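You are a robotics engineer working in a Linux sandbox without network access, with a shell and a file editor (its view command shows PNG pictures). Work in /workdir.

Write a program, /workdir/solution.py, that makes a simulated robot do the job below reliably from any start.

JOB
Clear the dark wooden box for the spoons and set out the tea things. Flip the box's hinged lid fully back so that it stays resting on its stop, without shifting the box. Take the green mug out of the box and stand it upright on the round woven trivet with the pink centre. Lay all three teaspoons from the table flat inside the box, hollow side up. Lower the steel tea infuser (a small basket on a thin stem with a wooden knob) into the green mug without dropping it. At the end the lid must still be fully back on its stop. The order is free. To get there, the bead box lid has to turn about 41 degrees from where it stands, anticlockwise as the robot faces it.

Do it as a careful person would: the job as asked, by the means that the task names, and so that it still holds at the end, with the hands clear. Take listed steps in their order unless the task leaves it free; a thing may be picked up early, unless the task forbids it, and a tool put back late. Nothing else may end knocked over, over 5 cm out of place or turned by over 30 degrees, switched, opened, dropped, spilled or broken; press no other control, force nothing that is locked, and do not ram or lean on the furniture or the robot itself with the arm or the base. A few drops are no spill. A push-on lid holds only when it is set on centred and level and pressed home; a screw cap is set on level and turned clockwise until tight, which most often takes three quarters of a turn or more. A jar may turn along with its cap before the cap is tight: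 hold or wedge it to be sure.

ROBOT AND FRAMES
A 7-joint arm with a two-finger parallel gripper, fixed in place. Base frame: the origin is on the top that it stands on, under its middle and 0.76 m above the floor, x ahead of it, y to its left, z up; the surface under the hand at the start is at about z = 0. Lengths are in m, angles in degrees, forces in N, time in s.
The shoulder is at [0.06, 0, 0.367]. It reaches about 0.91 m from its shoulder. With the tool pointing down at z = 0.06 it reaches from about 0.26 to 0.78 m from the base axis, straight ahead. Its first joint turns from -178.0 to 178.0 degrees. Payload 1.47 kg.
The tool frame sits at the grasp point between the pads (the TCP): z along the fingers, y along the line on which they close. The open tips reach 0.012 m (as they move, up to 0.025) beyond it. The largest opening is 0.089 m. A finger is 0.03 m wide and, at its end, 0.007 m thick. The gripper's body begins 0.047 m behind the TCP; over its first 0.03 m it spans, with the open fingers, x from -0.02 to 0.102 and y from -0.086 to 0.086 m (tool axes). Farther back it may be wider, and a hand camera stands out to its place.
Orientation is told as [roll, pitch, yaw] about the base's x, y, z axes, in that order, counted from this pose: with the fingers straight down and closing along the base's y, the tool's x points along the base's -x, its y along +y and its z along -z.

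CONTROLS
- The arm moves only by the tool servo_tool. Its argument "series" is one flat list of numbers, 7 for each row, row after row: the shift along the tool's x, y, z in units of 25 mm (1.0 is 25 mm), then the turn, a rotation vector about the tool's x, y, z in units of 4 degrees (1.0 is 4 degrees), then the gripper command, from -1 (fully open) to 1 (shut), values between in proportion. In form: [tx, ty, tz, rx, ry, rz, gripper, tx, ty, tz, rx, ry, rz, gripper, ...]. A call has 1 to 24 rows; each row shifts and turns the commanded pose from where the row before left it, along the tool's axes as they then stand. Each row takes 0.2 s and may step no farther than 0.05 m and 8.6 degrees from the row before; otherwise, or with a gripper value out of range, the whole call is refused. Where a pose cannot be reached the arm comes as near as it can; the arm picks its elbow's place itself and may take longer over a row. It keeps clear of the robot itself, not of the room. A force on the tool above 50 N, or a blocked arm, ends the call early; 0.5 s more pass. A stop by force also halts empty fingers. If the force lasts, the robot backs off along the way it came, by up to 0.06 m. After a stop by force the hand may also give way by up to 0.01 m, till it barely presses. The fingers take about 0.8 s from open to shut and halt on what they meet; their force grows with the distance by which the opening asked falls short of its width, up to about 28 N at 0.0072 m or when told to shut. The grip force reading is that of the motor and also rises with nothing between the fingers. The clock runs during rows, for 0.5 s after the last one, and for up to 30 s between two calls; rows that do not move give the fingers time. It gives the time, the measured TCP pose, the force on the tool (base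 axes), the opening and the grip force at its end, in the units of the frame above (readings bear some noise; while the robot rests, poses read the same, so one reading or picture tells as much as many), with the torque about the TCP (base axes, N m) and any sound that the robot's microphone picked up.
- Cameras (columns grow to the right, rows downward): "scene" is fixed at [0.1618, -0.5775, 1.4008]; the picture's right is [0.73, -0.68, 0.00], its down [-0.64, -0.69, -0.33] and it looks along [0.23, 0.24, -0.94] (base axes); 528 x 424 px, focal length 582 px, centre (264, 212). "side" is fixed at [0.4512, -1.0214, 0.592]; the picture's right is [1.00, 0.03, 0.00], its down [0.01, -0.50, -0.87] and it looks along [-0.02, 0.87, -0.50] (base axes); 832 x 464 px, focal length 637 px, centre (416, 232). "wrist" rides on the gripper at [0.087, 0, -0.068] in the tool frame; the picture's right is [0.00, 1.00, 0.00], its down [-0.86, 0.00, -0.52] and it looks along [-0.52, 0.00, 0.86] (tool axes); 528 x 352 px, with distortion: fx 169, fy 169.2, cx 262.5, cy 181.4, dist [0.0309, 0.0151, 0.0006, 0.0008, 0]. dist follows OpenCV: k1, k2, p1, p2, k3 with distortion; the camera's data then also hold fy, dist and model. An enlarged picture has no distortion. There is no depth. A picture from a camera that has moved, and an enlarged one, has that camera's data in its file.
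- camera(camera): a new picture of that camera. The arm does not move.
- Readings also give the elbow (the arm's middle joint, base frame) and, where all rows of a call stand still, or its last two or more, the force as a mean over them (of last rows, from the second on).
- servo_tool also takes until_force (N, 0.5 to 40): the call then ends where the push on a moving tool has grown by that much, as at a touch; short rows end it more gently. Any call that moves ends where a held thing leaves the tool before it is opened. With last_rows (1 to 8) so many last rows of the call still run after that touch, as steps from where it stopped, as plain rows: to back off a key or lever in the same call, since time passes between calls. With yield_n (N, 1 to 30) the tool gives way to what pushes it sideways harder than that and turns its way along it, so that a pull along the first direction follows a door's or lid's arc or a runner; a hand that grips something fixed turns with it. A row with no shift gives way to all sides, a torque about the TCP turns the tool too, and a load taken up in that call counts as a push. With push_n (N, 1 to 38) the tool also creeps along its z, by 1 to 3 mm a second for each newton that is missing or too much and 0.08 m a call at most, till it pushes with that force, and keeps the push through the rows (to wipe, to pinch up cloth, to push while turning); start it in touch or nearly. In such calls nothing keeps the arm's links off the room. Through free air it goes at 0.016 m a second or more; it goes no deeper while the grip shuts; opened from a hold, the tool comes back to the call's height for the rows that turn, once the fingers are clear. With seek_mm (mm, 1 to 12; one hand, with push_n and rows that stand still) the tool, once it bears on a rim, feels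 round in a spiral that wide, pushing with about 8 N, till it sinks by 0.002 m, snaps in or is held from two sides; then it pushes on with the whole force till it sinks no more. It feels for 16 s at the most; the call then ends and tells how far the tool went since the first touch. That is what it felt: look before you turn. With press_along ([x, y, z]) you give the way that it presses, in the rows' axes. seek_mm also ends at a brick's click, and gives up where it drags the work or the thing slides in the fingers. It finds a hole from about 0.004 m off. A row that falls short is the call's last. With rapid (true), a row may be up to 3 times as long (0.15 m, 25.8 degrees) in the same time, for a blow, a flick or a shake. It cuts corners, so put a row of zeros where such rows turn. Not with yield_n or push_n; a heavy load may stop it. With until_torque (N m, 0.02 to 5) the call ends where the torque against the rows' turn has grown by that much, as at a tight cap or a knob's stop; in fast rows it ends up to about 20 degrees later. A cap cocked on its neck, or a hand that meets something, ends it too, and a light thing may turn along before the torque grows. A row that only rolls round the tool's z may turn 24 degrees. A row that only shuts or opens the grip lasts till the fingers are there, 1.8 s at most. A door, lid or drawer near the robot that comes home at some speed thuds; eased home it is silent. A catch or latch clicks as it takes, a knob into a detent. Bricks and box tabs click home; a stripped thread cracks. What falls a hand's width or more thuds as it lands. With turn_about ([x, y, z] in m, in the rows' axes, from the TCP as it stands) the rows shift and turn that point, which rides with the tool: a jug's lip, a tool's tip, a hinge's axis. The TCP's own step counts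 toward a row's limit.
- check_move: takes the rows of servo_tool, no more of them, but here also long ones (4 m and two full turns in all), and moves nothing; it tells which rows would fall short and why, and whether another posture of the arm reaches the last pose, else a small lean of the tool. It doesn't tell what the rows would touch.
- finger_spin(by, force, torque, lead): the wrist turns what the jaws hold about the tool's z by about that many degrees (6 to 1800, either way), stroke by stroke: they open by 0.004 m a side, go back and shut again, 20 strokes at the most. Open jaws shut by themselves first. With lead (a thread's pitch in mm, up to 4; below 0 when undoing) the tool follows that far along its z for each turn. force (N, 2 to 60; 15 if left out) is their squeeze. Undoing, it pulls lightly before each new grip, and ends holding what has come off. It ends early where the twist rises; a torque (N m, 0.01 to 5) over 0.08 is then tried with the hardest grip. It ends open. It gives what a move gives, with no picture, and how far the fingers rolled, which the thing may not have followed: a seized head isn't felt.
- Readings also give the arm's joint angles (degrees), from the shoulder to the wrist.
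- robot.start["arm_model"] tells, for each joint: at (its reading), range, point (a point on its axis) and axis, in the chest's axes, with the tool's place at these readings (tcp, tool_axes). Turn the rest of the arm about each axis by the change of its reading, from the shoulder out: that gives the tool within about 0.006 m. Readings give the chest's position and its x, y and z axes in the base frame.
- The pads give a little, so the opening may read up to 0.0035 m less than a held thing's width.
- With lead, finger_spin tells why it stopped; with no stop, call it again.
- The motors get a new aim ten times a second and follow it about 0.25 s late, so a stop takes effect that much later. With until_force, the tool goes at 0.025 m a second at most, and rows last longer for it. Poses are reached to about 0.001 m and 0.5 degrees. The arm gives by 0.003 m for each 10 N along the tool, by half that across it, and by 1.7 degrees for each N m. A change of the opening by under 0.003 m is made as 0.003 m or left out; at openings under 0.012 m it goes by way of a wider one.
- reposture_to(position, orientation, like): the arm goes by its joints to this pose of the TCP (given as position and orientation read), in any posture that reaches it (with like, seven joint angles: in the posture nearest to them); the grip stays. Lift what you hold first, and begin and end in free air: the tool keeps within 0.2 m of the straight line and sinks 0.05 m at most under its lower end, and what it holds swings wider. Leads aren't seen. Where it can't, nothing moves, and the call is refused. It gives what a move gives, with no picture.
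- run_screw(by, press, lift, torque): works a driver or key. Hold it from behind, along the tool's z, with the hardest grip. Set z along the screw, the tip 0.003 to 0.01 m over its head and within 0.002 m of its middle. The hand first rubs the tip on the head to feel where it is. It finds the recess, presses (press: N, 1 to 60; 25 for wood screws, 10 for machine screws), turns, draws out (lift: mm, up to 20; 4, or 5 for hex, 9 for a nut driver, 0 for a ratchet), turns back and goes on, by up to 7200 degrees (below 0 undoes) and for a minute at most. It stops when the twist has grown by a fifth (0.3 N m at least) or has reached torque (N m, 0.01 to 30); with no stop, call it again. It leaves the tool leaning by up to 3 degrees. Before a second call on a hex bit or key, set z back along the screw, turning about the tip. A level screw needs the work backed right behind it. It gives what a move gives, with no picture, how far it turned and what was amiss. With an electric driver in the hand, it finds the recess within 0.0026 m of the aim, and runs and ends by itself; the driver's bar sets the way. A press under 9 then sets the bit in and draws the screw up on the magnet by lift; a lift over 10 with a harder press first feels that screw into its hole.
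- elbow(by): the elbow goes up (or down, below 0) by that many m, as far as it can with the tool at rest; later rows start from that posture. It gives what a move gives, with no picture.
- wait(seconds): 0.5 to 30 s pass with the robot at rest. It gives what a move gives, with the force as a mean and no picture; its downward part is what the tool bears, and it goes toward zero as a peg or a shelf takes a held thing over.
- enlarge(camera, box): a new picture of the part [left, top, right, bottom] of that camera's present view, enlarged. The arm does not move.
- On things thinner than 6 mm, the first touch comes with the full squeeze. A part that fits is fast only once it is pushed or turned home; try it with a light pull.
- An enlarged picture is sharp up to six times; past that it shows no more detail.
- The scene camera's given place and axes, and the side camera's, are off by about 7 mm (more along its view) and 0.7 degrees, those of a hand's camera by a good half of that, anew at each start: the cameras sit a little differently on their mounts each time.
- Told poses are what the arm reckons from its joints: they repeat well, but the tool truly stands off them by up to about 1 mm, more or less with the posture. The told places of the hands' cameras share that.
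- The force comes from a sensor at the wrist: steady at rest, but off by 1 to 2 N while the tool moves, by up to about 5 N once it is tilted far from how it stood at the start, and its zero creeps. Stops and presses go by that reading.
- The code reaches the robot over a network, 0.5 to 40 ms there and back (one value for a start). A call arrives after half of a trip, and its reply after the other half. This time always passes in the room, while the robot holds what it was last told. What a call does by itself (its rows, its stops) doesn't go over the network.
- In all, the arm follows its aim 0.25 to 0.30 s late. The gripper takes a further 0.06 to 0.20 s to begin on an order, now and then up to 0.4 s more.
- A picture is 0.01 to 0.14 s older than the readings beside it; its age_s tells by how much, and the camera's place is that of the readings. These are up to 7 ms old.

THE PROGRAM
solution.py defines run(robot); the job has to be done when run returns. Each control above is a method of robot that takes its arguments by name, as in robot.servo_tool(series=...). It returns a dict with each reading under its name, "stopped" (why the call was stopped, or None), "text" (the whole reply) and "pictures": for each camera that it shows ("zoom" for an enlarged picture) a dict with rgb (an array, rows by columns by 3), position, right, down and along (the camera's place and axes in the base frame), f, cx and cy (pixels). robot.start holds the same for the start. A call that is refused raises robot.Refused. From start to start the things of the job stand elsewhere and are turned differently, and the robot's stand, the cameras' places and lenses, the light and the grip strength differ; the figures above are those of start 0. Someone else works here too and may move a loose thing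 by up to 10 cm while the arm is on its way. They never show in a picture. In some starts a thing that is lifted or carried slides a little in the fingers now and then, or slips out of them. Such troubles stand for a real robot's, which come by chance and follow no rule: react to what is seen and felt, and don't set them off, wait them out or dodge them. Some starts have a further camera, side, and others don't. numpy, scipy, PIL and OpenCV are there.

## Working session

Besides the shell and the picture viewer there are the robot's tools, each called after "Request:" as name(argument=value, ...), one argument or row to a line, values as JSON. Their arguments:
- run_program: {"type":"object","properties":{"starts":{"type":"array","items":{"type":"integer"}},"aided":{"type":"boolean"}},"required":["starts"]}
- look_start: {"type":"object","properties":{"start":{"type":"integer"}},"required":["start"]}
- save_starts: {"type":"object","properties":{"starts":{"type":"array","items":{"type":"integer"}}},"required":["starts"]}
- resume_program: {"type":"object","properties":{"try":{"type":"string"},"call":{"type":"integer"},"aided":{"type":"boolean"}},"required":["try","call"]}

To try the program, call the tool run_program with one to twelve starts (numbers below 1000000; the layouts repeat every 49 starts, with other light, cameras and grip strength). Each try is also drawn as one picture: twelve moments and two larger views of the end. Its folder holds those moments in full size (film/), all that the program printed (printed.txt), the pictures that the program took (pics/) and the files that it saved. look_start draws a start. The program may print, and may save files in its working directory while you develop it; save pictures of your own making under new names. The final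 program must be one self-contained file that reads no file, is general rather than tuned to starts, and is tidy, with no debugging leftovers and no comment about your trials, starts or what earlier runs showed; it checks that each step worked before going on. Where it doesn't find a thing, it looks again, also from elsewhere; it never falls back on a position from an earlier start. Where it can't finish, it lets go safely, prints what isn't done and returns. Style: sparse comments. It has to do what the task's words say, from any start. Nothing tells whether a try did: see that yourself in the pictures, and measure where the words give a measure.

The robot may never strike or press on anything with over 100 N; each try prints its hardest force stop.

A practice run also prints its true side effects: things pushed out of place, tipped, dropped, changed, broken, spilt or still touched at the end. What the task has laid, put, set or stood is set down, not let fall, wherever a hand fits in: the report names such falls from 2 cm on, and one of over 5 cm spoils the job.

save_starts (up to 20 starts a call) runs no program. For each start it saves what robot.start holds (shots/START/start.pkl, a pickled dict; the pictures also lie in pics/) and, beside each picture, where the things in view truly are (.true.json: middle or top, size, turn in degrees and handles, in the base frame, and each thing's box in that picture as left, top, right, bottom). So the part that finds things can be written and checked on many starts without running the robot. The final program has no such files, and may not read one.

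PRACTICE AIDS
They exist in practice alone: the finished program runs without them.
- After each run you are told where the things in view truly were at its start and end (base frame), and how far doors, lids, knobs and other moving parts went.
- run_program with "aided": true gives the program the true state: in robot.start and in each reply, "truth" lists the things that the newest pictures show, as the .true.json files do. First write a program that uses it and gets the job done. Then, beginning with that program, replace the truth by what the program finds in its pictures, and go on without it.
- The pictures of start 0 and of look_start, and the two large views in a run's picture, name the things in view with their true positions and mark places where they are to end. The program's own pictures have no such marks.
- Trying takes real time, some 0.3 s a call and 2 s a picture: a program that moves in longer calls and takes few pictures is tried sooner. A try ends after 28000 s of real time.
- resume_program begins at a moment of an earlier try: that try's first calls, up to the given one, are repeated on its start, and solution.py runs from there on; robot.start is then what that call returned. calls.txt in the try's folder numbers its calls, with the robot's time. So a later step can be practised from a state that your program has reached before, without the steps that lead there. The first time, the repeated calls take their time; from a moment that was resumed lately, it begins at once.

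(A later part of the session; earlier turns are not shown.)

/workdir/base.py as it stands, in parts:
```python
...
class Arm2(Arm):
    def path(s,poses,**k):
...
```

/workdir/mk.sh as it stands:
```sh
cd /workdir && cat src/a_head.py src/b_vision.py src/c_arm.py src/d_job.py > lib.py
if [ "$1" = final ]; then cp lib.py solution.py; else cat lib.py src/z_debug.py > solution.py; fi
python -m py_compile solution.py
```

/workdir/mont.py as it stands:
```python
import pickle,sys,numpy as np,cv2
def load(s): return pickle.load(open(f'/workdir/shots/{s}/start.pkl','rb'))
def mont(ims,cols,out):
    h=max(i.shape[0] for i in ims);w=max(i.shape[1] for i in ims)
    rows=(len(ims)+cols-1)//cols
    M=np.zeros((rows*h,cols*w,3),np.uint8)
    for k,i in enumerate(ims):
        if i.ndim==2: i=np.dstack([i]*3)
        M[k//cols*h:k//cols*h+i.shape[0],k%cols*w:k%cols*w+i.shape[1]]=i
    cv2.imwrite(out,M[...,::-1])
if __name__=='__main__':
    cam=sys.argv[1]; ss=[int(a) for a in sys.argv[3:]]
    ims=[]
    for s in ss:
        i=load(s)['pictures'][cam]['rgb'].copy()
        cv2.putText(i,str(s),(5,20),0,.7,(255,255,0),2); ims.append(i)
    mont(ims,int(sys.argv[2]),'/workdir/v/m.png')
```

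Request:
run_program(
  starts=[125,126,127,128,129,135,136,137,140,142,143,144],
  aided=false,
)

```text
start 125: the program ran to its end; ended at 290 s after 179 calls; force stops 0; side effects: none; picture: runs/017_start125/film.png
truly, at the start (base frame, m): bead box lid middle [0.7, 0.105, 0.124], turned to 58.6 degrees (shut 0.0, open 100.0); mug middle [0.698, 0.075, 0.054], turned 0.0 degrees; round weaving middle [0.437, 0.336, 0.021], turned 0.0 degrees; teaspoon middle [0.447, 0.027, 0.007], turned 53.0 degrees; teaspoon middle [0.467, -0.091, 0.007], turned 165.0 degrees; teaspoon middle [0.29, 0.092, 0.007], turned -66.0 degrees; filled tea infuser middle [0.782, 0.41, 0.07], turned -123.0 degrees; thick speckled yarn middle [0.304, 0.26, 0.007]
truly, at the end (base frame, m): bead box lid middle [0.7, 0.159, 0.132], turned to 100.0 degrees (shut 0.0, open 100.0); mug middle [0.457, 0.343, 0.07], turned 1.0 degrees; round weaving middle [0.437, 0.337, 0.019], turned 0.0 degrees; teaspoon middle [0.723, 0.036, 0.013], turned 0.0 degrees; bead box top [0.7, 0.07, 0.006], turned 0.0 degrees; teaspoon middle [0.679, 0.087, 0.013], turned 180.0 degrees; teaspoon middle [0.679, 0.061, 0.013], turned -1.0 degrees; filled tea infuser middle [0.438, 0.345, 0.1], turned -171.0 degrees; bead box middle [0.7, 0.07, 0.028], turned 0.0 degrees; count key middle [0.81, 0.189, 0.02], slid to -0.0 (shut 0.0, open 0.003); row counter middle [0.81, 0.205, 0.01], turned 0.0 degrees; ten-centimetre embroidery hoop middle [0.545, 0.312, 0.005], turned 159.0 degrees; ten-centimetre embroidery hoop outer ring middle [0.546, 0.316, 0.005], turned 159.0 degrees; smallest embroidery hoop middle [0.648, 0.344, 0.014], turned 100.0 degrees; smallest embroidery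 hoop outer ring middle [0.652, 0.345, 0.014], turned 100.0 degrees; plain bamboo ring middle [0.646, 0.346, 0.005], turned 0.0 degrees
truly, parts that move: bead box lid turns from 0 (shut) to 100 (open) degrees: 58.6 at the start, 58.6 to 100 on the way, 100 at the end; tea bag tag turns from -35 (shut) to 35 (open) degrees: 1.2 at the start, -1.5 to 1.2 on the way, -1.4 at the end; count key slides from 0 (shut) to 3 (open) mm: -0 at the start, -0 to -0 on the way, -0 at the end; smallest embroidery hoop screw turns from 0 (shut) to 360 (open) degrees: 0 at the start, 0 to 0 on the way, 0 at the end; ten-centimetre embroidery hoop screw turns from 0 (shut) to 360 (open) degrees: 0 at the start, 0 to 0 on the way, 0 at the end; red clear key slides from 0 (shut) to 3 (open) mm: -0 at the start, -0 to -0 on the way, -0 at the end
All done.

start 126: the program ran to its end; ended at 314 s after 198 calls; force stops 0; side effects: none; picture: runs/017_start126/film.png
truly, at the start (base frame, m): bead box lid middle [0.7, 0.105, 0.124], turned to 58.6 degrees (shut 0.0, open 100.0); mug middle [0.698, 0.075, 0.054], turned 0.0 degrees; round weaving middle [0.437, 0.336, 0.021], turned 0.0 degrees; teaspoon middle [0.483, -0.016, 0.007], turned -80.0 degrees; bead box top [0.7, 0.07, 0.006], turned 0.0 degrees; teaspoon middle [0.383, -0.058, 0.007], turned 46.0 degrees; teaspoon middle [0.426, 0.136, 0.007], turned 58.0 degrees; filled tea infuser middle [0.63, 0.185, 0.07], turned 35.0 degrees
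truly, at the end (base frame, m): bead box lid middle [0.7, 0.159, 0.132], turned to 100.0 degrees (shut 0.0, open 100.0); mug middle [0.457, 0.345, 0.07], turned 0.0 degrees; round weaving middle [0.438, 0.337, 0.019], turned -1.0 degrees; teaspoon middle [0.724, 0.087, 0.013], turned -1.0 degrees; bead box top [0.7, 0.07, 0.006], turned 0.0 degrees; teaspoon middle [0.722, 0.037, 0.013], turned 0.0 degrees; teaspoon middle [0.681, 0.063, 0.013], turned 0.0 degrees; filled tea infuser middle [0.436, 0.346, 0.099], turned 59.0 degrees; bead box middle [0.7, 0.07, 0.028], turned 0.0 degrees; count key middle [0.81, 0.189, 0.02], slid to -0.0 (shut 0.0, open 0.003); row counter middle [0.81, 0.205, 0.01], turned 0.0 degrees; red clear key middle [0.825, 0.223, 0.02], slid to -0.0 (shut 0.0, open 0.003); ten-centimetre embroidery hoop middle [0.545, 0.311, 0.005], turned 159.0 degrees; ten-centimetre embroidery hoop outer ring middle [0.547, 0.316, 0.005], turned 159.0 degrees; smallest embroidery hoop middle [0.648, 0.344, 0.014], turned 100.0 degrees; smallest embroidery hoop outer ring middle [0.652, 0.345, 0.014], turned 100.0 degrees
truly, parts that move: bead box lid turns from 0 (shut) to 100 (open) degrees: 58.6 at the start, 58.6 to 100 on the way, 100 at the end; tea bag tag turns from -35 (shut) to 35 (open) degrees: 1.2 at the start, -0.4 to 1.2 on the way, -0.1 at the end; count key slides from 0 (shut) to 3 (open) mm: -0 at the start, -0 to -0 on the way, -0 at the end; smallest embroidery hoop screw turns from 0 (shut) to 360 (open) degrees: 0 at the start, 0 to 0 on the way, 0 at the end; ten-centimetre embroidery hoop screw turns from 0 (shut) to 360 (open) degrees: 0 at the start, 0 to 0 on the way, 0 at the end; red clear key slides from 0 (shut) to 3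 (open) mm: -0 at the start, -0 to -0 on the way, -0 at the end
All done.

start 127: the program ran to its end; ended at 293 s after 179 calls; force stops 0; side effects: none; picture: runs/017_start127/film.png
truly, at the start (base frame, m): bead box lid middle [0.7, 0.105, 0.124], turned to 58.6 degrees (shut 0.0, open 100.0); mug middle [0.698, 0.075, 0.054], turned 0.0 degrees; round weaving middle [0.437, 0.336, 0.021], turned 0.0 degrees; teaspoon middle [0.331, -0.094, 0.007], turned 165.0 degrees; bead box top [0.7, 0.07, 0.006], turned 0.0 degrees; teaspoon middle [0.259, 0.12, 0.007], turned -117.0 degrees; teaspoon middle [0.393, 0.067, 0.007], turned 44.0 degrees; filled tea infuser middle [0.74, 0.451, 0.07], turned 115.0 degrees
truly, at the end (base frame, m): bead box lid middle [0.7, 0.159, 0.132], turned to 100.0 degrees (shut 0.0, open 100.0); mug middle [0.455, 0.342, 0.07], turned 1.0 degrees; round weaving middle [0.438, 0.337, 0.019], turned -1.0 degrees; teaspoon middle [0.678, 0.038, 0.013], turned 180.0 degrees; bead box top [0.7, 0.07, 0.006], turned 0.0 degrees; teaspoon middle [0.723, 0.062, 0.013], turned -180.0 degrees; teaspoon middle [0.723, 0.088, 0.013], turned 0.0 degrees; filled tea infuser middle [0.433, 0.342, 0.099], turned 63.0 degrees; bead box middle [0.7, 0.07, 0.028], turned 0.0 degrees; count key middle [0.81, 0.189, 0.02], slid to -0.0 (shut 0.0, open 0.003); row counter middle [0.81, 0.205, 0.01], turned 0.0 degrees; red clear key middle [0.825, 0.223, 0.02], slid to -0.0 (shut 0.0, open 0.003); ten-centimetre embroidery hoop middle [0.545, 0.311, 0.005], turned 159.0 degrees; ten-centimetre embroidery hoop outer ring middle [0.546, 0.316, 0.005], turned 159.0 degrees; smallest embroidery hoop middle [0.648, 0.344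, 0.014], turned 100.0 degrees; smallest embroidery hoop outer ring middle [0.652, 0.345, 0.014], turned 100.0 degrees
truly, parts that move: bead box lid turns from 0 (shut) to 100 (open) degrees: 58.6 at the start, 58.6 to 100 on the way, 100 at the end; tea bag tag turns from -35 (shut) to 35 (open) degrees: 1.2 at the start, -0.4 to 1.2 on the way, -0.1 at the end; smallest embroidery hoop screw turns from 0 (shut) to 360 (open) degrees: 0 at the start, 0 to 0 on the way, 0 at the end; ten-centimetre embroidery hoop screw turns from 0 (shut) to 360 (open) degrees: 0 at the start, 0 to 0 on the way, 0 at the end; count key slides from 0 (shut) to 3 (open) mm: -0 at the start, -0 to -0 on the way, -0 at the end; red clear key slides from 0 (shut) to 3 (open) mm: -0 at the start, -0 to -0 on the way, -0 at the end
All done.

start 128: the program ran to its end; ended at 346 s after 218 calls; force stops 0; side effects: none; picture: runs/017_start128/film.png
truly, at the start (base frame, m): bead box lid middle [0.65, 0.105, 0.124], turned to 58.6 degrees (shut 0.0, open 100.0); mug middle [0.648, 0.075, 0.054], turned 0.0 degrees; round weaving middle [0.387, 0.336, 0.021], turned 0.0 degrees; teaspoon middle [0.275, 0.011, 0.007], turned -168.0 degrees; bead box top [0.65, 0.07, 0.006], turned 0.0 degrees; teaspoon middle [0.446, -0.09, 0.007], turned 67.0 degrees; teaspoon middle [0.432, 0.168, 0.007], turned 174.0 degrees; filled tea infuser middle [0.696, 0.218, 0.07], turned 85.0 degrees; cream mug middle [0.282, 0.444, 0.061], turned 0.0 degrees; tea bag tag middle [0.252, 0.418, 0.063], turned to 1.2 degrees (shut -35.0, open 35.0); coral yarn ball middle [0.508, 0.422, 0.056], turned 0.0 degrees; amber jar candle middle [0.421, 0.484, 0.044], turned -11.0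 degrees; fringed mug rug middle [0.304, 0.431, 0.005], turned 41.0 degrees; ten-centimetre embroidery hoop screw middle [0.509, 0.367, 0.005], turned to 0.0 degrees (shut 0.0, open 360.0); ten-centimetre embroidery hoop outer ring middle [0.496, 0.316, 0.005], turned 159.0 degrees; ten-centimetre embroidery hoop middle [0.495, 0.312, 0.005], turned 159.0 degrees
truly, at the end (base frame, m): bead box lid middle [0.65, 0.159, 0.132], turned to 100.0 degrees (shut 0.0, open 100.0); mug middle [0.405, 0.342, 0.07], turned 0.0 degrees; round weaving middle [0.387, 0.337, 0.019], turned -1.0 degrees; teaspoon middle [0.633, 0.034, 0.013], turned 179.0 degrees; bead box top [0.65, 0.07, 0.006], turned 0.0 degrees; teaspoon middle [0.673, 0.087, 0.013], turned 0.0 degrees; teaspoon middle [0.628, 0.061, 0.013], turned 0.0 degrees; filled tea infuser middle [0.385, 0.343, 0.099], turned 112.0 degrees; bead box middle [0.65, 0.07, 0.028], turned 0.0 degrees; row counter middle [0.76, 0.205, 0.01], turned 0.0 degrees; ten-centimetre embroidery hoop middle [0.495, 0.312, 0.005], turned 159.0 degrees; ten-centimetre embroidery hoop outer ring middle [0.496, 0.316, 0.005], turned 159.0 degrees; smallest embroidery hoop middle [0.598, 0.344, 0.014], turned 100.0 degrees; smallest embroidery hoop outer ring middle [0.602, 0.345, 0.014], turned 100.0 degrees; plain bamboo ring middle [0.596, 0.346, 0.005], turned 0.0 degrees; smallest embroidery hoop screw middle [0.645, 0.359, 0.014], turned to 0.0 degrees (shut 0.0, open 360.0)
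truly, parts that move: bead box lid turns from 0 (shut) to 100 (open) degrees: 58.6 at the start, 58.6 to 100 on the way, 100 at the end; tea bag tag turns from -35 (shut) to 35 (open) degrees: 1.2 at the start, 0.1 to 1.2 on the way, 0.1 at the end; ten-centimetre embroidery hoop screw turns from 0 (shut) to 360 (open) degrees: 0 at the start, 0 to 0 on the way, 0 at the end; count key slides from 0 (shut) to 3 (open) mm: -0 at the start, -0 to -0 on the way, -0 at the end; red clear key slides from 0 (shut) to 3 (open) mm: -0 at the start, -0 to -0 on the way, -0 at the end; smallest embroidery hoop screw turns from 0 (shut) to 360 (open) degrees: 0 at the start, 0 to 0 on the way, 0 at the end
lay spoon 1 in the box: the grip missed
All done.

start 129: the program ran to its end; ended at 288 s after 179 calls; force stops 0; side effects: none; picture: runs/017_start129/film.png
truly, at the start (base frame, m): bead box lid middle [0.7, 0.105, 0.124], turned to 58.6 degrees (shut 0.0, open 100.0); mug middle [0.698, 0.075, 0.054], turned 0.0 degrees; round weaving middle [0.437, 0.336, 0.021], turned 0.0 degrees; teaspoon middle [0.364, -0.082, 0.007], turned 177.0 degrees; bead box top [0.7, 0.07, 0.006], turned 0.0 degrees; teaspoon middle [0.364, 0.036, 0.007], turned 77.0 degrees; teaspoon middle [0.413, 0.155, 0.007], turned -6.0 degrees; filled tea infuser middle [0.8, 0.325, 0.07], turned 66.0 degrees; bead box middle [0.7, 0.07, 0.028], turned 0.0 degrees
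truly, at the end (base frame, m): bead box lid middle [0.7, 0.159, 0.132], turned to 100.0 degrees (shut 0.0, open 100.0); mug middle [0.457, 0.343, 0.07], turned 0.0 degrees; round weaving middle [0.437, 0.336, 0.019], turned 0.0 degrees; teaspoon middle [0.679, 0.037, 0.013], turned 179.0 degrees; bead box top [0.7, 0.07, 0.006], turned 0.0 degrees; teaspoon middle [0.724, 0.087, 0.013], turned 0.0 degrees; teaspoon middle [0.681, 0.062, 0.013], turned -1.0 degrees; filled tea infuser middle [0.436, 0.342, 0.1], turned 25.0 degrees; bead box middle [0.7, 0.07, 0.028], turned 0.0 degrees; count key middle [0.81, 0.189, 0.02], slid to -0.0 (shut 0.0, open 0.003); row counter middle [0.81, 0.205, 0.01], turned 0.0 degrees; red clear key middle [0.825, 0.223, 0.02], slid to -0.0 (shut 0.0, open 0.003); ten-centimetre embroidery hoop middle [0.545, 0.312, 0.005], turned 159.0 degrees; ten-centimetre embroidery hoop outer ring middle [0.546, 0.316, 0.005], turned 159.0 degrees; smallest embroidery hoop middle [0.648, 0.344, 0.014], turned 100.0 degrees; smallest embroidery hoop outer ring middle [0.652, 0.345, 0.014], turned 100.0 degrees
truly, parts that move: bead box lid turns from 0 (shut) to 100 (open) degrees: 58.6 at the start, 58.6 to 100 on the way, 100 at the end; tea bag tag turns from -35 (shut) to 35 (open) degrees: 1.2 at the start, 0.4 to 1.2 on the way, 0.4 at the end; count key slides from 0 (shut) to 3 (open) mm: -0 at the start, -0 to -0 on the way, -0 at the end; smallest embroidery hoop screw turns from 0 (shut) to 360 (open) degrees: 0 at the start, 0 to 0 on the way, 0 at the end; ten-centimetre embroidery hoop screw turns from 0 (shut) to 360 (open) degrees: 0 at the start, 0 to 0 on the way, 0 at the end; red clear key slides from 0 (shut) to 3 (open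) mm: -0 at the start, -0 to -0 on the way, -0 at the end
All done.

start 135: the program ran to its end; ended at 289 s after 179 calls; force stops 0; side effects: none; picture: runs/017_start135/film.png
truly, at the start (base frame, m): bead box lid middle [0.498, -0.35, 0.124], turned to 58.6 degrees (shut 0.0, open 100.0); mug middle [0.476, -0.37, 0.054], turned -45.0 degrees; round weaving middle [0.476, -0.001, 0.021], turned -45.0 degrees; teaspoon middle [0.214, -0.141, 0.007], turned -57.0 degrees; bead box top [0.474, -0.374, 0.006], turned -45.0 degrees; teaspoon middle [0.129, -0.232, 0.007], turned 51.0 degrees; teaspoon middle [0.347, -0.132, 0.007], turned -59.0 degrees; filled tea infuser middle [0.774, -0.343, 0.07], turned 35.0 degrees; tea bag tag middle [0.438, 0.153, 0.063], turned to 1.2 degrees (shut -35.0, open 35.0); cream mug middle [0.477, 0.15, 0.061], turned -45.0 degrees; long speckled yarn middle [0.351, 0.053, 0.006]; short speckled yarn middle [0.358, 0.044, 0.005]; fringed mug rug middle [0.484, 0.126, 0.005], turned -4.0 degrees; blue-grey yarn middle [0.333, 0.072, 0.005]; charcoal yarn middle [0.343, 0.048, 0.004]; thick speckled yarn middle [0.328, 0.039, 0.007]
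truly, at the end (base frame, m): bead box lid middle [0.537, -0.311, 0.132], turned to 100.0 degrees (shut 0.0, open 100.0); mug middle [0.496, -0.006, 0.07], turned -43.0 degrees; round weaving middle [0.476, 0.0, 0.019], turned -45.0 degrees; teaspoon middle [0.466, -0.414, 0.013], turned -46.0 degrees; bead box top [0.474, -0.374, 0.006], turned -45.0 degrees; teaspoon middle [0.472, -0.348, 0.013], turned 135.0 degrees; teaspoon middle [0.453, -0.364, 0.013], turned -45.0 degrees; filled tea infuser middle [0.481, 0.007, 0.099], turned 2.0 degrees; bead box middle [0.474, -0.374, 0.028], turned -45.0 degrees; count key middle [0.636, -0.368, 0.02], slid to -0.0 (shut 0.0, open 0.003); row counter middle [0.647, -0.357, 0.01], turned -45.0 degrees; red clear key middle [0.67, -0.354, 0.02], slid to -0.0 (shut 0.0, open 0.003); ten-centimetre embroidery hoop middle [0.535, -0.094, 0.005], turned 114.0 degrees; ten-centimetre embroidery hoop outer ring middle [0.539, -0.092, 0.005], turned 114.0 degrees; smallest embroidery hoop middle [0.631, -0.144, 0.014], turned 55.0 degrees; smallest embroidery hoop outer ring middle [0.635, -0.146, 0.014], turned 55.0 degrees
truly, parts that move: bead box lid turns from 0 (shut) to 100 (open) degrees: 58.6 at the start, 58.6 to 100 on the way, 100 at the end; tea bag tag turns from -35 (shut) to 35 (open) degrees: 1.2 at the start, 0.1 to 1.2 on the way, 0.1 at the end; count key slides from 0 (shut) to 3 (open) mm: -0 at the start, -0 to -0 on the way, -0 at the end; red clear key slides from 0 (shut) to 3 (open) mm: -0 at the start, -0 to -0 on the way, -0 at the end; smallest embroidery hoop screw turns from 0 (shut) to 360 (open) degrees: 0 at the start, 0 to 0 on the way, 0 at the end; ten-centimetre embroidery hoop screw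 turns from 0 (shut) to 360 (open) degrees: 0 at the start, 0 to 0 on the way, 0 at the end; pattern book cover turns from 0 (shut) to 175 (open) degrees: -0 at the start, -0 to -0 on the way, -0 at the end; small spray bottle trigger turns from 0 (shut) to 20 (open) degrees: -0 at the start, -0 to -0 on the way, -0 at the end
All done.

start 136: the program ran to its end; ended at 327 s after 202 calls; force stops 0; side effects: none; picture: runs/017_start136/film.png
truly, at the start (base frame, m): bead box lid middle [0.7, 0.105, 0.124], turned to 58.6 degrees (shut 0.0, open 100.0); mug middle [0.698, 0.075, 0.054], turned 0.0 degrees; round weaving middle [0.437, 0.336, 0.021], turned 0.0 degrees; teaspoon middle [0.449, -0.098, 0.007], turned 167.0 degrees; bead box top [0.7, 0.07, 0.006], turned 0.0 degrees; teaspoon middle [0.24, -0.041, 0.007], turned -42.0 degrees; teaspoon middle [0.493, 0.143, 0.007], turned 158.0 degrees; filled tea infuser middle [0.635, 0.18, 0.07], turned 79.0 degrees; thick speckled yarn middle [0.304, 0.26, 0.007]; slate yarn middle [0.309, 0.271, 0.003]; charcoal yarn middle [0.309, 0.277, 0.004]; short speckled yarn middle [0.323, 0.284, 0.005]; long speckled yarn middle [0.311, 0.286, 0.006]; blue-grey yarn middle [0.284, 0.286, 0.005]; tea bag tag middle [0.302, 0.418, 0.063], turned to 1.2 degrees (shut -35.0, open 35.0)
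truly, at the end (base frame, m): bead box lid middle [0.7, 0.159, 0.132], turned to 100.0 degrees (shut 0.0, open 100.0); mug middle [0.458, 0.343, 0.07], turned 0.0 degrees; round weaving middle [0.438, 0.337, 0.019], turned 0.0 degrees; teaspoon middle [0.679, 0.038, 0.013], turned -180.0 degrees; bead box top [0.7, 0.07, 0.006], turned 0.0 degrees; teaspoon middle [0.725, 0.088, 0.013], turned -2.0 degrees; teaspoon middle [0.677, 0.063, 0.013], turned 1.0 degrees; filled tea infuser middle [0.438, 0.343, 0.099], turned 104.0 degrees; bead box middle [0.7, 0.07, 0.028], turned 0.0 degrees; count key middle [0.81, 0.189, 0.02], slid to -0.0 (shut 0.0, open 0.003); row counter middle [0.81, 0.205, 0.01], turned 0.0 degrees; ten-centimetre embroidery hoop middle [0.545, 0.312, 0.005], turned 159.0 degrees; ten-centimetre embroidery hoop outer ring middle [0.546, 0.316, 0.005], turned 159.0 degrees; smallest embroidery hoop middle [0.648, 0.344, 0.014], turned 100.0 degrees; smallest embroidery hoop outer ring middle [0.652, 0.345, 0.014], turned 100.0 degrees; plain bamboo ring middle [0.646, 0.346, 0.005], turned 0.0 degrees
truly, parts that move: bead box lid turns from 0 (shut) to 100 (open) degrees: 58.6 at the start, 58.6 to 100 on the way, 100 at the end; tea bag tag turns from -35 (shut) to 35 (open) degrees: 1.2 at the start, 0 to 1.2 on the way, 0 at the end; count key slides from 0 (shut) to 3 (open) mm: -0 at the start, -0 to -0 on the way, -0 at the end; smallest embroidery hoop screw turns from 0 (shut) to 360 (open) degrees: 0 at the start, 0 to 0 on the way, 0 at the end; ten-centimetre embroidery hoop screw turns from 0 (shut) to 360 (open) degrees: 0 at the start, 0 to 0 on the way, 0 at the end; red clear key slides from 0 (shut) to 3 (open) mm: -0 at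 the start, -0 to -0 on the way, -0 at the end
All done.

start 137: the program ran to its end; ended at 293 s after 179 calls; force stops 0; side effects: none; picture: runs/017_start137/film.png
truly, at the start (base frame, m): bead box lid middle [0.7, 0.105, 0.124], turned to 58.6 degrees (shut 0.0, open 100.0); mug middle [0.698, 0.075, 0.054], turned 0.0 degrees; round weaving middle [0.437, 0.336, 0.021], turned 0.0 degrees; teaspoon middle [0.341, -0.084, 0.007], turned -88.0 degrees; bead box top [0.7, 0.07, 0.006], turned 0.0 degrees; teaspoon middle [0.216, 0.094, 0.007], turned -150.0 degrees; teaspoon middle [0.475, 0.161, 0.007], turned -136.0 degrees; filled tea infuser middle [0.808, 0.325, 0.07], turned -49.0 degrees; tea bag tag middle [0.302, 0.418, 0.063], turned to 1.2 degrees (shut -35.0, open 35.0); thick speckled yarn middle [0.304, 0.26, 0.007]; short speckled yarn middle [0.323, 0.284, 0.005]; long speckled yarn middle [0.311, 0.286, 0.006]; slate yarn middle [0.309, 0.271, 0.003]; charcoal yarn middle [0.309, 0.277, 0.004]; cream mug middle [0.332, 0.444, 0.061], turned 0.0 degrees; blue-grey yarn middle [0.284, 0.286, 0.005]
truly, at the end (base frame, m): bead box lid middle [0.7, 0.159, 0.132], turned to 100.0 degrees (shut 0.0, open 100.0); mug middle [0.458, 0.343, 0.07], turned -1.0 degrees; round weaving middle [0.438, 0.337, 0.019], turned -1.0 degrees; teaspoon middle [0.72, 0.087, 0.013], turned -1.0 degrees; bead box top [0.7, 0.07, 0.006], turned 0.0 degrees; teaspoon middle [0.683, 0.038, 0.013], turned 179.0 degrees; teaspoon middle [0.722, 0.062, 0.013], turned 179.0 degrees; filled tea infuser middle [0.437, 0.343, 0.099], turned -90.0 degrees; bead box middle [0.7, 0.07, 0.028], turned 0.0 degrees; count key middle [0.81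, 0.189, 0.02], slid to -0.0 (shut 0.0, open 0.003); row counter middle [0.81, 0.205, 0.01], turned 0.0 degrees; red clear key middle [0.825, 0.223, 0.02], slid to -0.0 (shut 0.0, open 0.003); ten-centimetre embroidery hoop middle [0.545, 0.312, 0.005], turned 159.0 degrees; ten-centimetre embroidery hoop outer ring middle [0.546, 0.316, 0.005], turned 159.0 degrees; smallest embroidery hoop middle [0.648, 0.344, 0.014], turned 100.0 degrees; smallest embroidery hoop outer ring middle [0.652, 0.345, 0.014], turned 100.0 degrees
truly, parts that move: bead box lid turns from 0 (shut) to 100 (open) degrees: 58.6 at the start, 58.6 to 100 on the way, 100 at the end; tea bag tag turns from -35 (shut) to 35 (open) degrees: 1.2 at the start, -0.7 to 1.2 on the way, -0.1 at the end; count key slides from 0 (shut) to 3 (open) mm: -0 at the start, -0 to -0 on the way, -0 at the end; smallest embroidery hoop screw turns from 0 (shut) to 360 (open) degrees: 0 at the start, 0 to 0 on the way, 0 at the end; ten-centimetre embroidery hoop screw turns from 0 (shut) to 360 (open) degrees: 0 at the start, 0 to 0 on the way, 0 at the end; red clear key slides from 0 (shut) to 3 (open) mm: -0 at the start, -0 to -0 on the way, -0 at the end
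All done.

start 140: the program ran to its end; ended at 288 s after 178 calls; force stops 0; side effects: none; picture: runs/017_start140/film.png
truly, at the start (base frame, m): bead box lid middle [0.65, 0.105, 0.124], turned to 58.6 degrees (shut 0.0, open 100.0); mug middle [0.648, 0.075, 0.054], turned 0.0 degrees; round weaving middle [0.387, 0.336, 0.021], turned 0.0 degrees; teaspoon middle [0.315, -0.028, 0.007], turned 66.0 degrees; teaspoon middle [0.548, -0.106, 0.007], turned -4.0 degrees; teaspoon middle [0.411, 0.165, 0.007], turned -2.0 degrees; filled tea infuser middle [0.698, 0.401, 0.07], turned -61.0 degrees
truly, at the end (base frame, m): bead box lid middle [0.65, 0.159, 0.132], turned to 100.0 degrees (shut 0.0, open 100.0); mug middle [0.406, 0.342, 0.07], turned 1.0 degrees; round weaving middle [0.387, 0.336, 0.019], turned 0.0 degrees; teaspoon middle [0.673, 0.036, 0.013], turned 0.0 degrees; bead box top [0.65, 0.07, 0.006], turned 0.0 degrees; teaspoon middle [0.673, 0.086, 0.013], turned 0.0 degrees; teaspoon middle [0.629, 0.063, 0.013], turned -1.0 degrees; filled tea infuser middle [0.385, 0.344, 0.099], turned -107.0 degrees; bead box middle [0.65, 0.07, 0.028], turned 0.0 degrees; count key middle [0.76, 0.189, 0.02], slid to -0.0 (shut 0.0, open 0.003); row counter middle [0.76, 0.205, 0.01], turned 0.0 degrees; ten-centimetre embroidery hoop middle [0.495, 0.312, 0.005], turned 159.0 degrees; ten-centimetre embroidery hoop outer ring middle [0.496, 0.316, 0.005], turned 159.0 degrees; smallest embroidery hoop middle [0.598, 0.344, 0.014], turned 100.0 degrees; smallest embroidery hoop outer ring middle [0.602, 0.345, 0.014], turned 100.0 degrees; plain bamboo ring middle [0.596, 0.346, 0.005], turned 0.0 degrees
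truly, parts that move: bead box lid turns from 0 (shut) to 100 (open) degrees: 58.6 at the start, 58.6 to 100 on the way, 100 at the end; tea bag tag turns from -35 (shut) to 35 (open) degrees: 1.2 at the start, -0.4 to 1.2 on the way, -0.1 at the end; count key slides from 0 (shut) to 3 (open) mm: -0 at the start, -0 to -0 on the way, -0 at the end; red clear key slides from 0 (shut) to 3 (open) mm: -0 at the start, -0 to -0 on the way, -0 at the end; smallest embroidery hoop screw turns from 0 (shut) to 360 (open) degrees: 0 at the start, 0 to 0 on the way, 0 at the end; ten-centimetre embroidery hoop screw turns from 0 (shut) to 360 (open) degrees: 0 at the start, 0 to 0 on the way, 0 at the end
All done.

start 142: the program ran to its end; ended at 314 s after 201 calls; force stops 0; side effects: none; picture: runs/017_start142/film.png
truly, at the start (base frame, m): bead box lid middle [0.65, 0.105, 0.124], turned to 58.6 degrees (shut 0.0, open 100.0); mug middle [0.648, 0.075, 0.054], turned 0.0 degrees; round weaving middle [0.387, 0.336, 0.021], turned 0.0 degrees; teaspoon middle [0.354, -0.082, 0.007], turned 105.0 degrees; bead box top [0.65, 0.07, 0.006], turned 0.0 degrees; teaspoon middle [0.515, -0.083, 0.007], turned 155.0 degrees; teaspoon middle [0.367, 0.135, 0.007], turned 9.0 degrees; filled tea infuser middle [0.768, 0.294, 0.07], turned -79.0 degrees
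truly, at the end (base frame, m): bead box lid middle [0.65, 0.159, 0.132], turned to 100.0 degrees (shut 0.0, open 100.0); mug middle [0.408, 0.342, 0.07], turned 0.0 degrees; round weaving middle [0.388, 0.337, 0.019], turned -1.0 degrees; teaspoon middle [0.631, 0.087, 0.013], turned 180.0 degrees; bead box top [0.65, 0.07, 0.006], turned 0.0 degrees; teaspoon middle [0.672, 0.062, 0.013], turned 179.0 degrees; teaspoon middle [0.673, 0.036, 0.013], turned 0.0 degrees; filled tea infuser middle [0.387, 0.344, 0.1], turned -115.0 degrees; bead box middle [0.65, 0.07, 0.028], turned 0.0 degrees; count key middle [0.76, 0.189, 0.02], slid to -0.0 (shut 0.0, open 0.003); row counter middle [0.76, 0.205, 0.01], turned 0.0 degrees; red clear key middle [0.775, 0.223, 0.02], slid to -0.0 (shut 0.0, open 0.003); ten-centimetre embroidery hoop middle [0.495, 0.312, 0.005], turned 159.0 degrees; ten-centimetre embroidery hoop outer ring middle [0.497, 0.316, 0.005], turned 159.0 degrees; smallest embroidery hoop middle [0.598, 0.344, 0.014], turned 100.0 degrees; smallest embroidery hoop outer ring middle [0.602, 0.345, 0.014], turned 100.0 degrees
truly, parts that move: bead box lid turns from 0 (shut) to 100 (open) degrees: 58.6 at the start, 58.6 to 100 on the way, 100 at the end; tea bag tag turns from -35 (shut) to 35 (open) degrees: 1.2 at the start, 0.5 to 1.2 on the way, 0.5 at the end; count key slides from 0 (shut) to 3 (open) mm: -0 at the start, -0 to -0 on the way, -0 at the end; red clear key slides from 0 (shut) to 3 (open) mm: -0 at the start, -0 to -0 on the way, -0 at the end; smallest embroidery hoop screw turns from 0 (shut) to 360 (open) degrees: 0 at the start, 0 to 0 on the way, 0 at the end; ten-centimetre embroidery hoop screw turns from 0 (shut) to 360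 (open) degrees: 0 at the start, 0 to 0 on the way, 0 at the end
lay spoon 3 in the box: the hand met something on its way down
All done.

start 143: the program ran to its end; ended at 343 s after 216 calls; force stops 0; side effects: none; picture: runs/017_start143/film.png
truly, at the start (base frame, m): bead box lid middle [0.7, 0.105, 0.124], turned to 58.6 degrees (shut 0.0, open 100.0); mug middle [0.698, 0.075, 0.054], turned 0.0 degrees; round weaving middle [0.437, 0.336, 0.021], turned 0.0 degrees; teaspoon middle [0.47, -0.078, 0.007], turned -21.0 degrees; bead box top [0.7, 0.07, 0.006], turned 0.0 degrees; teaspoon middle [0.231, 0.114, 0.007], turned -19.0 degrees; teaspoon middle [0.452, 0.175, 0.007], turned 29.0 degrees; filled tea infuser middle [0.692, 0.25, 0.07], turned 69.0 degrees; tea bag tag middle [0.302, 0.418, 0.063], turned to 1.2 degrees (shut -35.0, open 35.0); cream mug middle [0.332, 0.444, 0.061], turned 0.0 degrees; long speckled yarn middle [0.311, 0.286, 0.006]; short speckled yarn middle [0.323, 0.284, 0.005]; fringed mug rug middle [0.354, 0.431, 0.005], turned 41.0 degrees; charcoal yarn middle [0.309, 0.277, 0.004]; blue-grey yarn middle [0.284, 0.286, 0.005]; thick speckled yarn middle [0.304, 0.26, 0.007]
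truly, at the end (base frame, m): bead box lid middle [0.7, 0.159, 0.132], turned to 100.0 degrees (shut 0.0, open 100.0); mug middle [0.463, 0.334, 0.07], turned 1.0 degrees; round weaving middle [0.437, 0.337, 0.019], turned -1.0 degrees; teaspoon middle [0.723, 0.037, 0.013], turned 0.0 degrees; bead box top [0.7, 0.07, 0.006], turned 0.0 degrees; teaspoon middle [0.678, 0.062, 0.013], turned -1.0 degrees; teaspoon middle [0.723, 0.086, 0.013], turned -1.0 degrees; filled tea infuser middle [0.443, 0.336, 0.099], turned 88.0 degrees; bead box middle [0.7, 0.07, 0.028], turned 0.0 degrees; count key middle [0.81, 0.189, 0.02], slid to -0.0 (shut 0.0, open 0.003); row counter middle [0.81, 0.205, 0.01], turned 0.0 degrees; ten-centimetre embroidery hoop middle [0.545, 0.311, 0.005], turned 159.0 degrees; ten-centimetre embroidery hoop outer ring middle [0.546, 0.316, 0.005], turned 159.0 degrees; smallest embroidery hoop middle [0.648, 0.344, 0.014], turned 100.0 degrees; smallest embroidery hoop outer ring middle [0.652, 0.345, 0.014], turned 100.0 degrees; plain bamboo ring middle [0.646, 0.346, 0.005], turned 0.0 degrees
truly, parts that move: bead box lid turns from 0 (shut) to 100 (open) degrees: 58.6 at the start, 58.6 to 100 on the way, 100 at the end; tea bag tag turns from -35 (shut) to 35 (open) degrees: 1.2 at the start, -0.2 to 1.2 on the way, -0 at the end; count key slides from 0 (shut) to 3 (open) mm: -0 at the start, -0 to -0 on the way, -0 at the end; smallest embroidery hoop screw turns from 0 (shut) to 360 (open) degrees: 0 at the start, 0 to 0 on the way, 0 at the end; ten-centimetre embroidery hoop screw turns from 0 (shut) to 360 (open) degrees: 0 at the start, 0 to 0 on the way, 0 at the end; red clear key slides from 0 (shut) to 3 (open) mm: -0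 at the start, -0 to -0 on the way, -0 at the end
lay spoon 3 in the box: the arm fell short of its aim
All done.

start 144: the program ran to its end; ended at 318 s after 200 calls; force stops 0; side effects: none; picture: runs/017_start144/film.png
truly, at the start (base frame, m): bead box lid middle [0.7, 0.105, 0.124], turned to 58.6 degrees (shut 0.0, open 100.0); mug middle [0.698, 0.075, 0.054], turned 0.0 degrees; round weaving middle [0.437, 0.336, 0.021], turned 0.0 degrees; teaspoon middle [0.306, 0.05, 0.007], turned -79.0 degrees; teaspoon middle [0.496, -0.069, 0.007], turned -23.0 degrees; teaspoon middle [0.334, 0.154, 0.007], turned 178.0 degrees; filled tea infuser middle [0.605, 0.187, 0.07], turned -64.0 degrees
truly, at the end (base frame, m): bead box lid middle [0.7, 0.159, 0.132], turned to 100.0 degrees (shut 0.0, open 100.0); mug middle [0.456, 0.341, 0.07], turned 0.0 degrees; round weaving middle [0.437, 0.337, 0.019], turned -1.0 degrees; teaspoon middle [0.677, 0.087, 0.013], turned -179.0 degrees; bead box top [0.7, 0.07, 0.006], turned 0.0 degrees; teaspoon middle [0.723, 0.063, 0.013], turned 0.0 degrees; teaspoon middle [0.678, 0.037, 0.013], turned -180.0 degrees; filled tea infuser middle [0.436, 0.342, 0.099], turned -41.0 degrees; bead box middle [0.7, 0.07, 0.028], turned 0.0 degrees; row counter middle [0.81, 0.205, 0.01], turned 0.0 degrees; red clear key middle [0.825, 0.223, 0.02], slid to -0.0 (shut 0.0, open 0.003); ten-centimetre embroidery hoop middle [0.545, 0.312, 0.005], turned 159.0 degrees; ten-centimetre embroidery hoop outer ring middle [0.546, 0.316, 0.005], turned 159.0 degrees; smallest embroidery hoop middle [0.648, 0.344, 0.014], turned 100.0 degrees; smallest embroidery hoop outer ring middle [0.652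, 0.345, 0.014], turned 100.0 degrees; plain bamboo ring middle [0.646, 0.346, 0.005], turned 0.0 degrees
truly, parts that move: bead box lid turns from 0 (shut) to 100 (open) degrees: 58.6 at the start, 58.6 to 100 on the way, 100 at the end; tea bag tag turns from -35 (shut) to 35 (open) degrees: 1.2 at the start, 0.1 to 1.2 on the way, 0.1 at the end; count key slides from 0 (shut) to 3 (open) mm: -0 at the start, -0 to -0 on the way, -0 at the end; smallest embroidery hoop screw turns from 0 (shut) to 360 (open) degrees: 0 at the start, 0 to 0 on the way, 0 at the end; ten-centimetre embroidery hoop screw turns from 0 (shut) to 360 (open) degrees: 0 at the start, 0 to 0 on the way, 0 at the end; red clear key slides from 0 (shut) to 3 (open) mm: -0 at the start, -0 to -0 on the way, -0 at the end
All done.
```

```bash
cd /workdir && ls runs/017_start142 runs/017_start142/film; ls runs/017_start142/pics | tail -8; sed -n 1,3p runs/017_start142/calls.txt | cut -c1-300; grep -n -i "stop\|short" runs/017_start143/calls.txt | cut -c1-260 | tail -20
```

```text
runs/017_start142:
calls.txt
film
film.png
pics
printed.txt
solution.py

runs/017_start142/film:
00_0s.png
01_18s.png
02_40s.png
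03_68s.png
04_88s.png
05_112s.png
06_138s.png
07_164s.png
08_195s.png
09_233s.png
10_275s.png
11_314s.png
211_zoom.json
211_zoom.png
219_zoom.json
219_zoom.png
230_zoom.json
230_zoom.png
233_zoom.json
233_zoom.png
1 3.5 s reposture_to
2 4.2 s servo_tool
3 4.2 s enlarge
```

View /workdir/runs/017_start143/film.png

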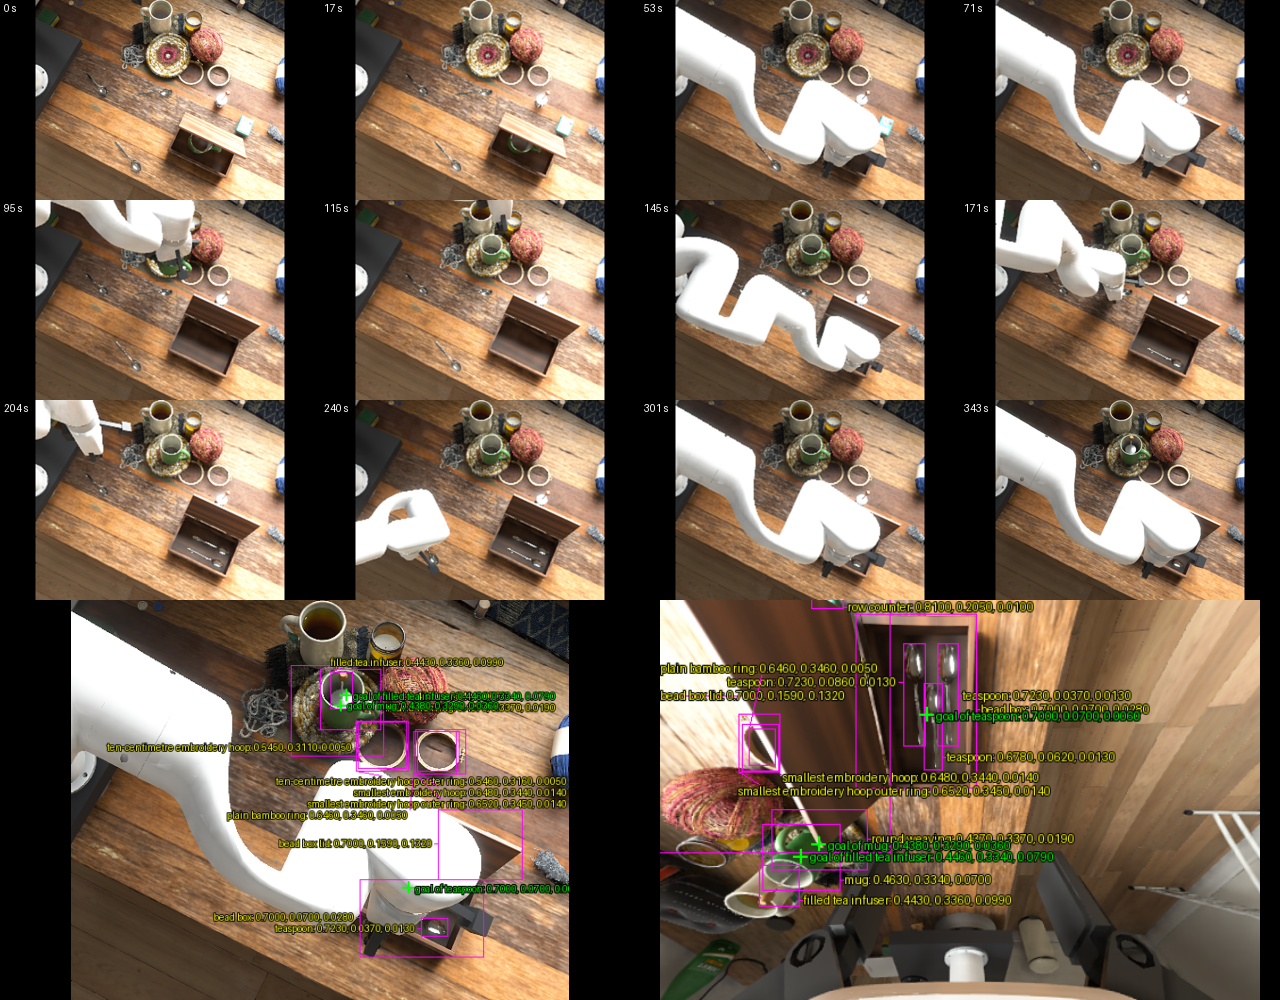

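```bash
cd /workdir && cat > endv.py <<'E'
import sys,glob,cv2,os
from PIL import Image
import numpy as np
from mont import mont
ims=[]
for d in sorted(glob.glob(f'runs/{sys.argv[1]}_*')):
    fs=sorted(glob.glob(d+'/pics/*_zoom.png'),key=lambda f:int(os.path.basename(f).split('_')[0]))
    a=np.array(Image.open(fs[-1]).convert('RGB'))[:300,150:360]; b=np.array(Image.open(fs[-2]).convert('RGB'))[40:340,170:370]
    i=np.concatenate([(255*(a/255)**.8).astype(np.uint8),b],1).copy(); cv2.putText(i,d[5:],(3,14),0,.5,(255,255,0),1); ims.append(i)
mont(ims,4,'/workdir/v/m.png')
E
python endv.py 017; cat runs/017_start143/calls.txt | sed -n 125,175p | tr '\n' ';'
```

```text
125 195.8 s servo_tool;126 197.1 s reposture_to;127 197.8 s servo_tool;128 197.8 s enlarge;129 200.6 s reposture_to;130 201.3 s servo_tool;131 201.3 s enlarge;132 201.9 s check_move;133 203.6 s servo_tool;134 206.6 s servo_tool;135 206.6 s enlarge;136 210.1 s servo_tool;137 211.4 s servo_tool;138 212.8 s servo_tool;139 214.2 s servo_tool;140 215.5 s servo_tool;141 218.3 s servo_tool;142 225.1 s servo_tool;143 226.0 s servo_tool;144 227.3 s servo_tool;145 231.9 s servo_tool;146 234.6 s servo_tool;147 237.5 s servo_tool;148 238.8 s servo_tool;149 240.3 s servo_tool;150 242.7 s servo_tool;151 244.4 s servo_tool;152 248.3 s reposture_to;153 249.0 s servo_tool;154 249.0 s enlarge;155 249.6 s check_move;156 251.3 s servo_tool;157 253.8 s servo_tool;158 254.7 s servo_tool;159 257.1 s servo_tool;160 258.4 s servo_tool;161 260.9 s servo_tool;162 262.7 s servo_tool;163 263.6 s reposture_to;164 264.3 s servo_tool;165 264.3 s enlarge;166 264.8 s check_move;167 266.6 s servo_tool;168 268.7 s servo_tool;169 268.7 s enlarge;170 272.3 s servo_tool;171 273.4 s servo_tool;172 274.7 s servo_tool;173 276.0 s servo_tool;174 277.3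 s servo_tool;175 279.2 s servo_tool;
```

View /workdir/v/m.png

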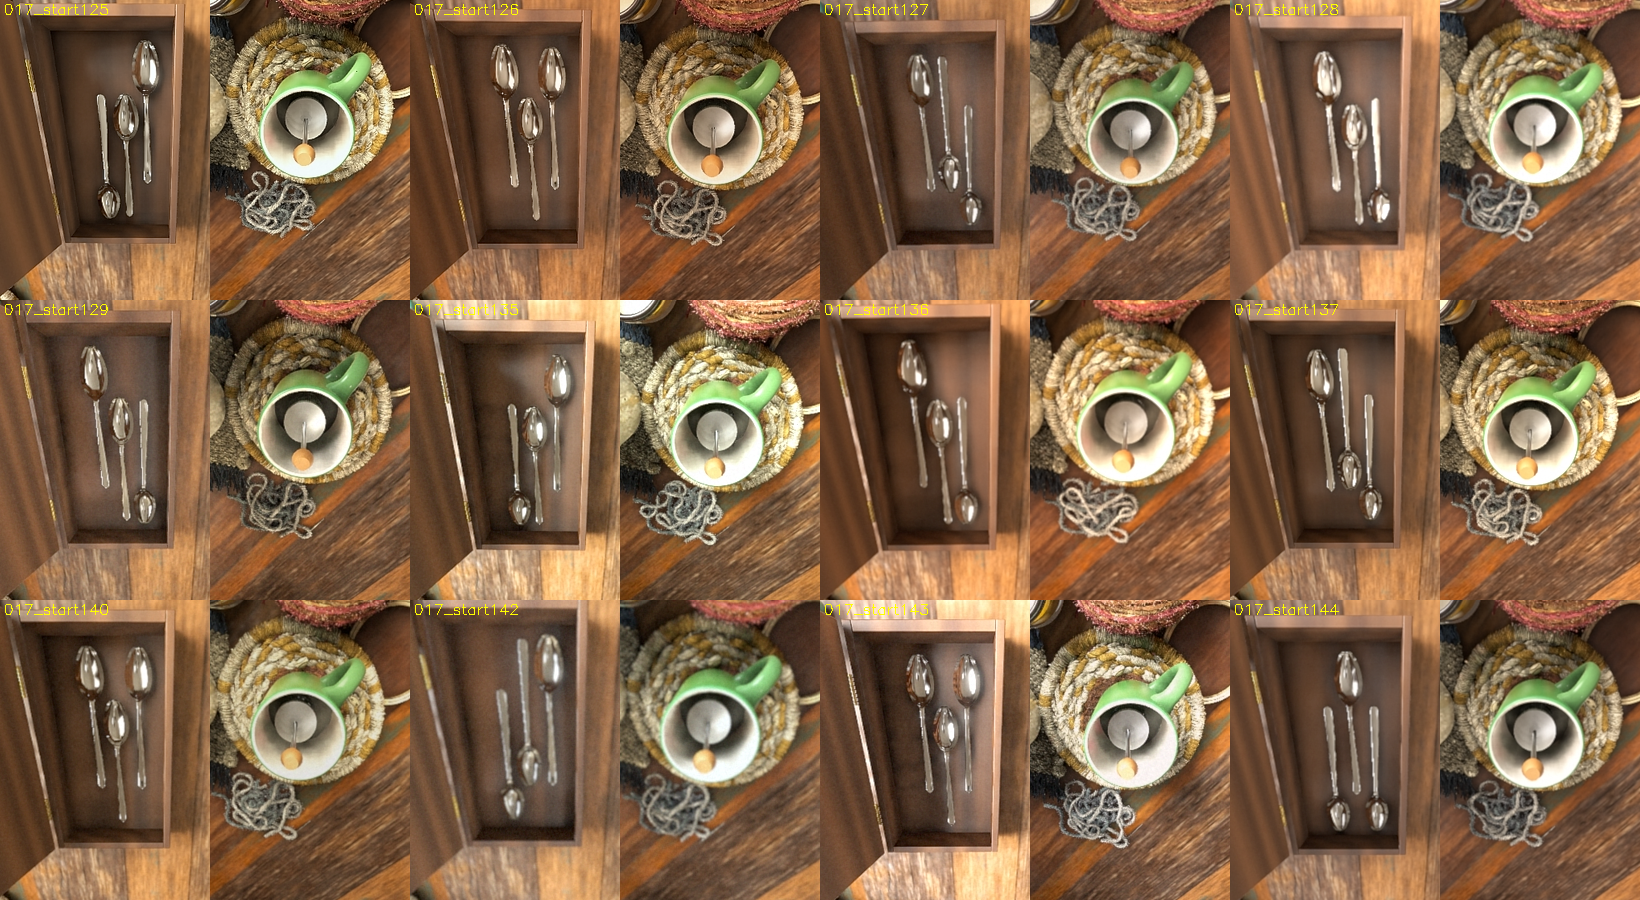

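```bash
cd /workdir && cp solution.py final_017.py && sh mk.sh
```

```text
(no output)
```

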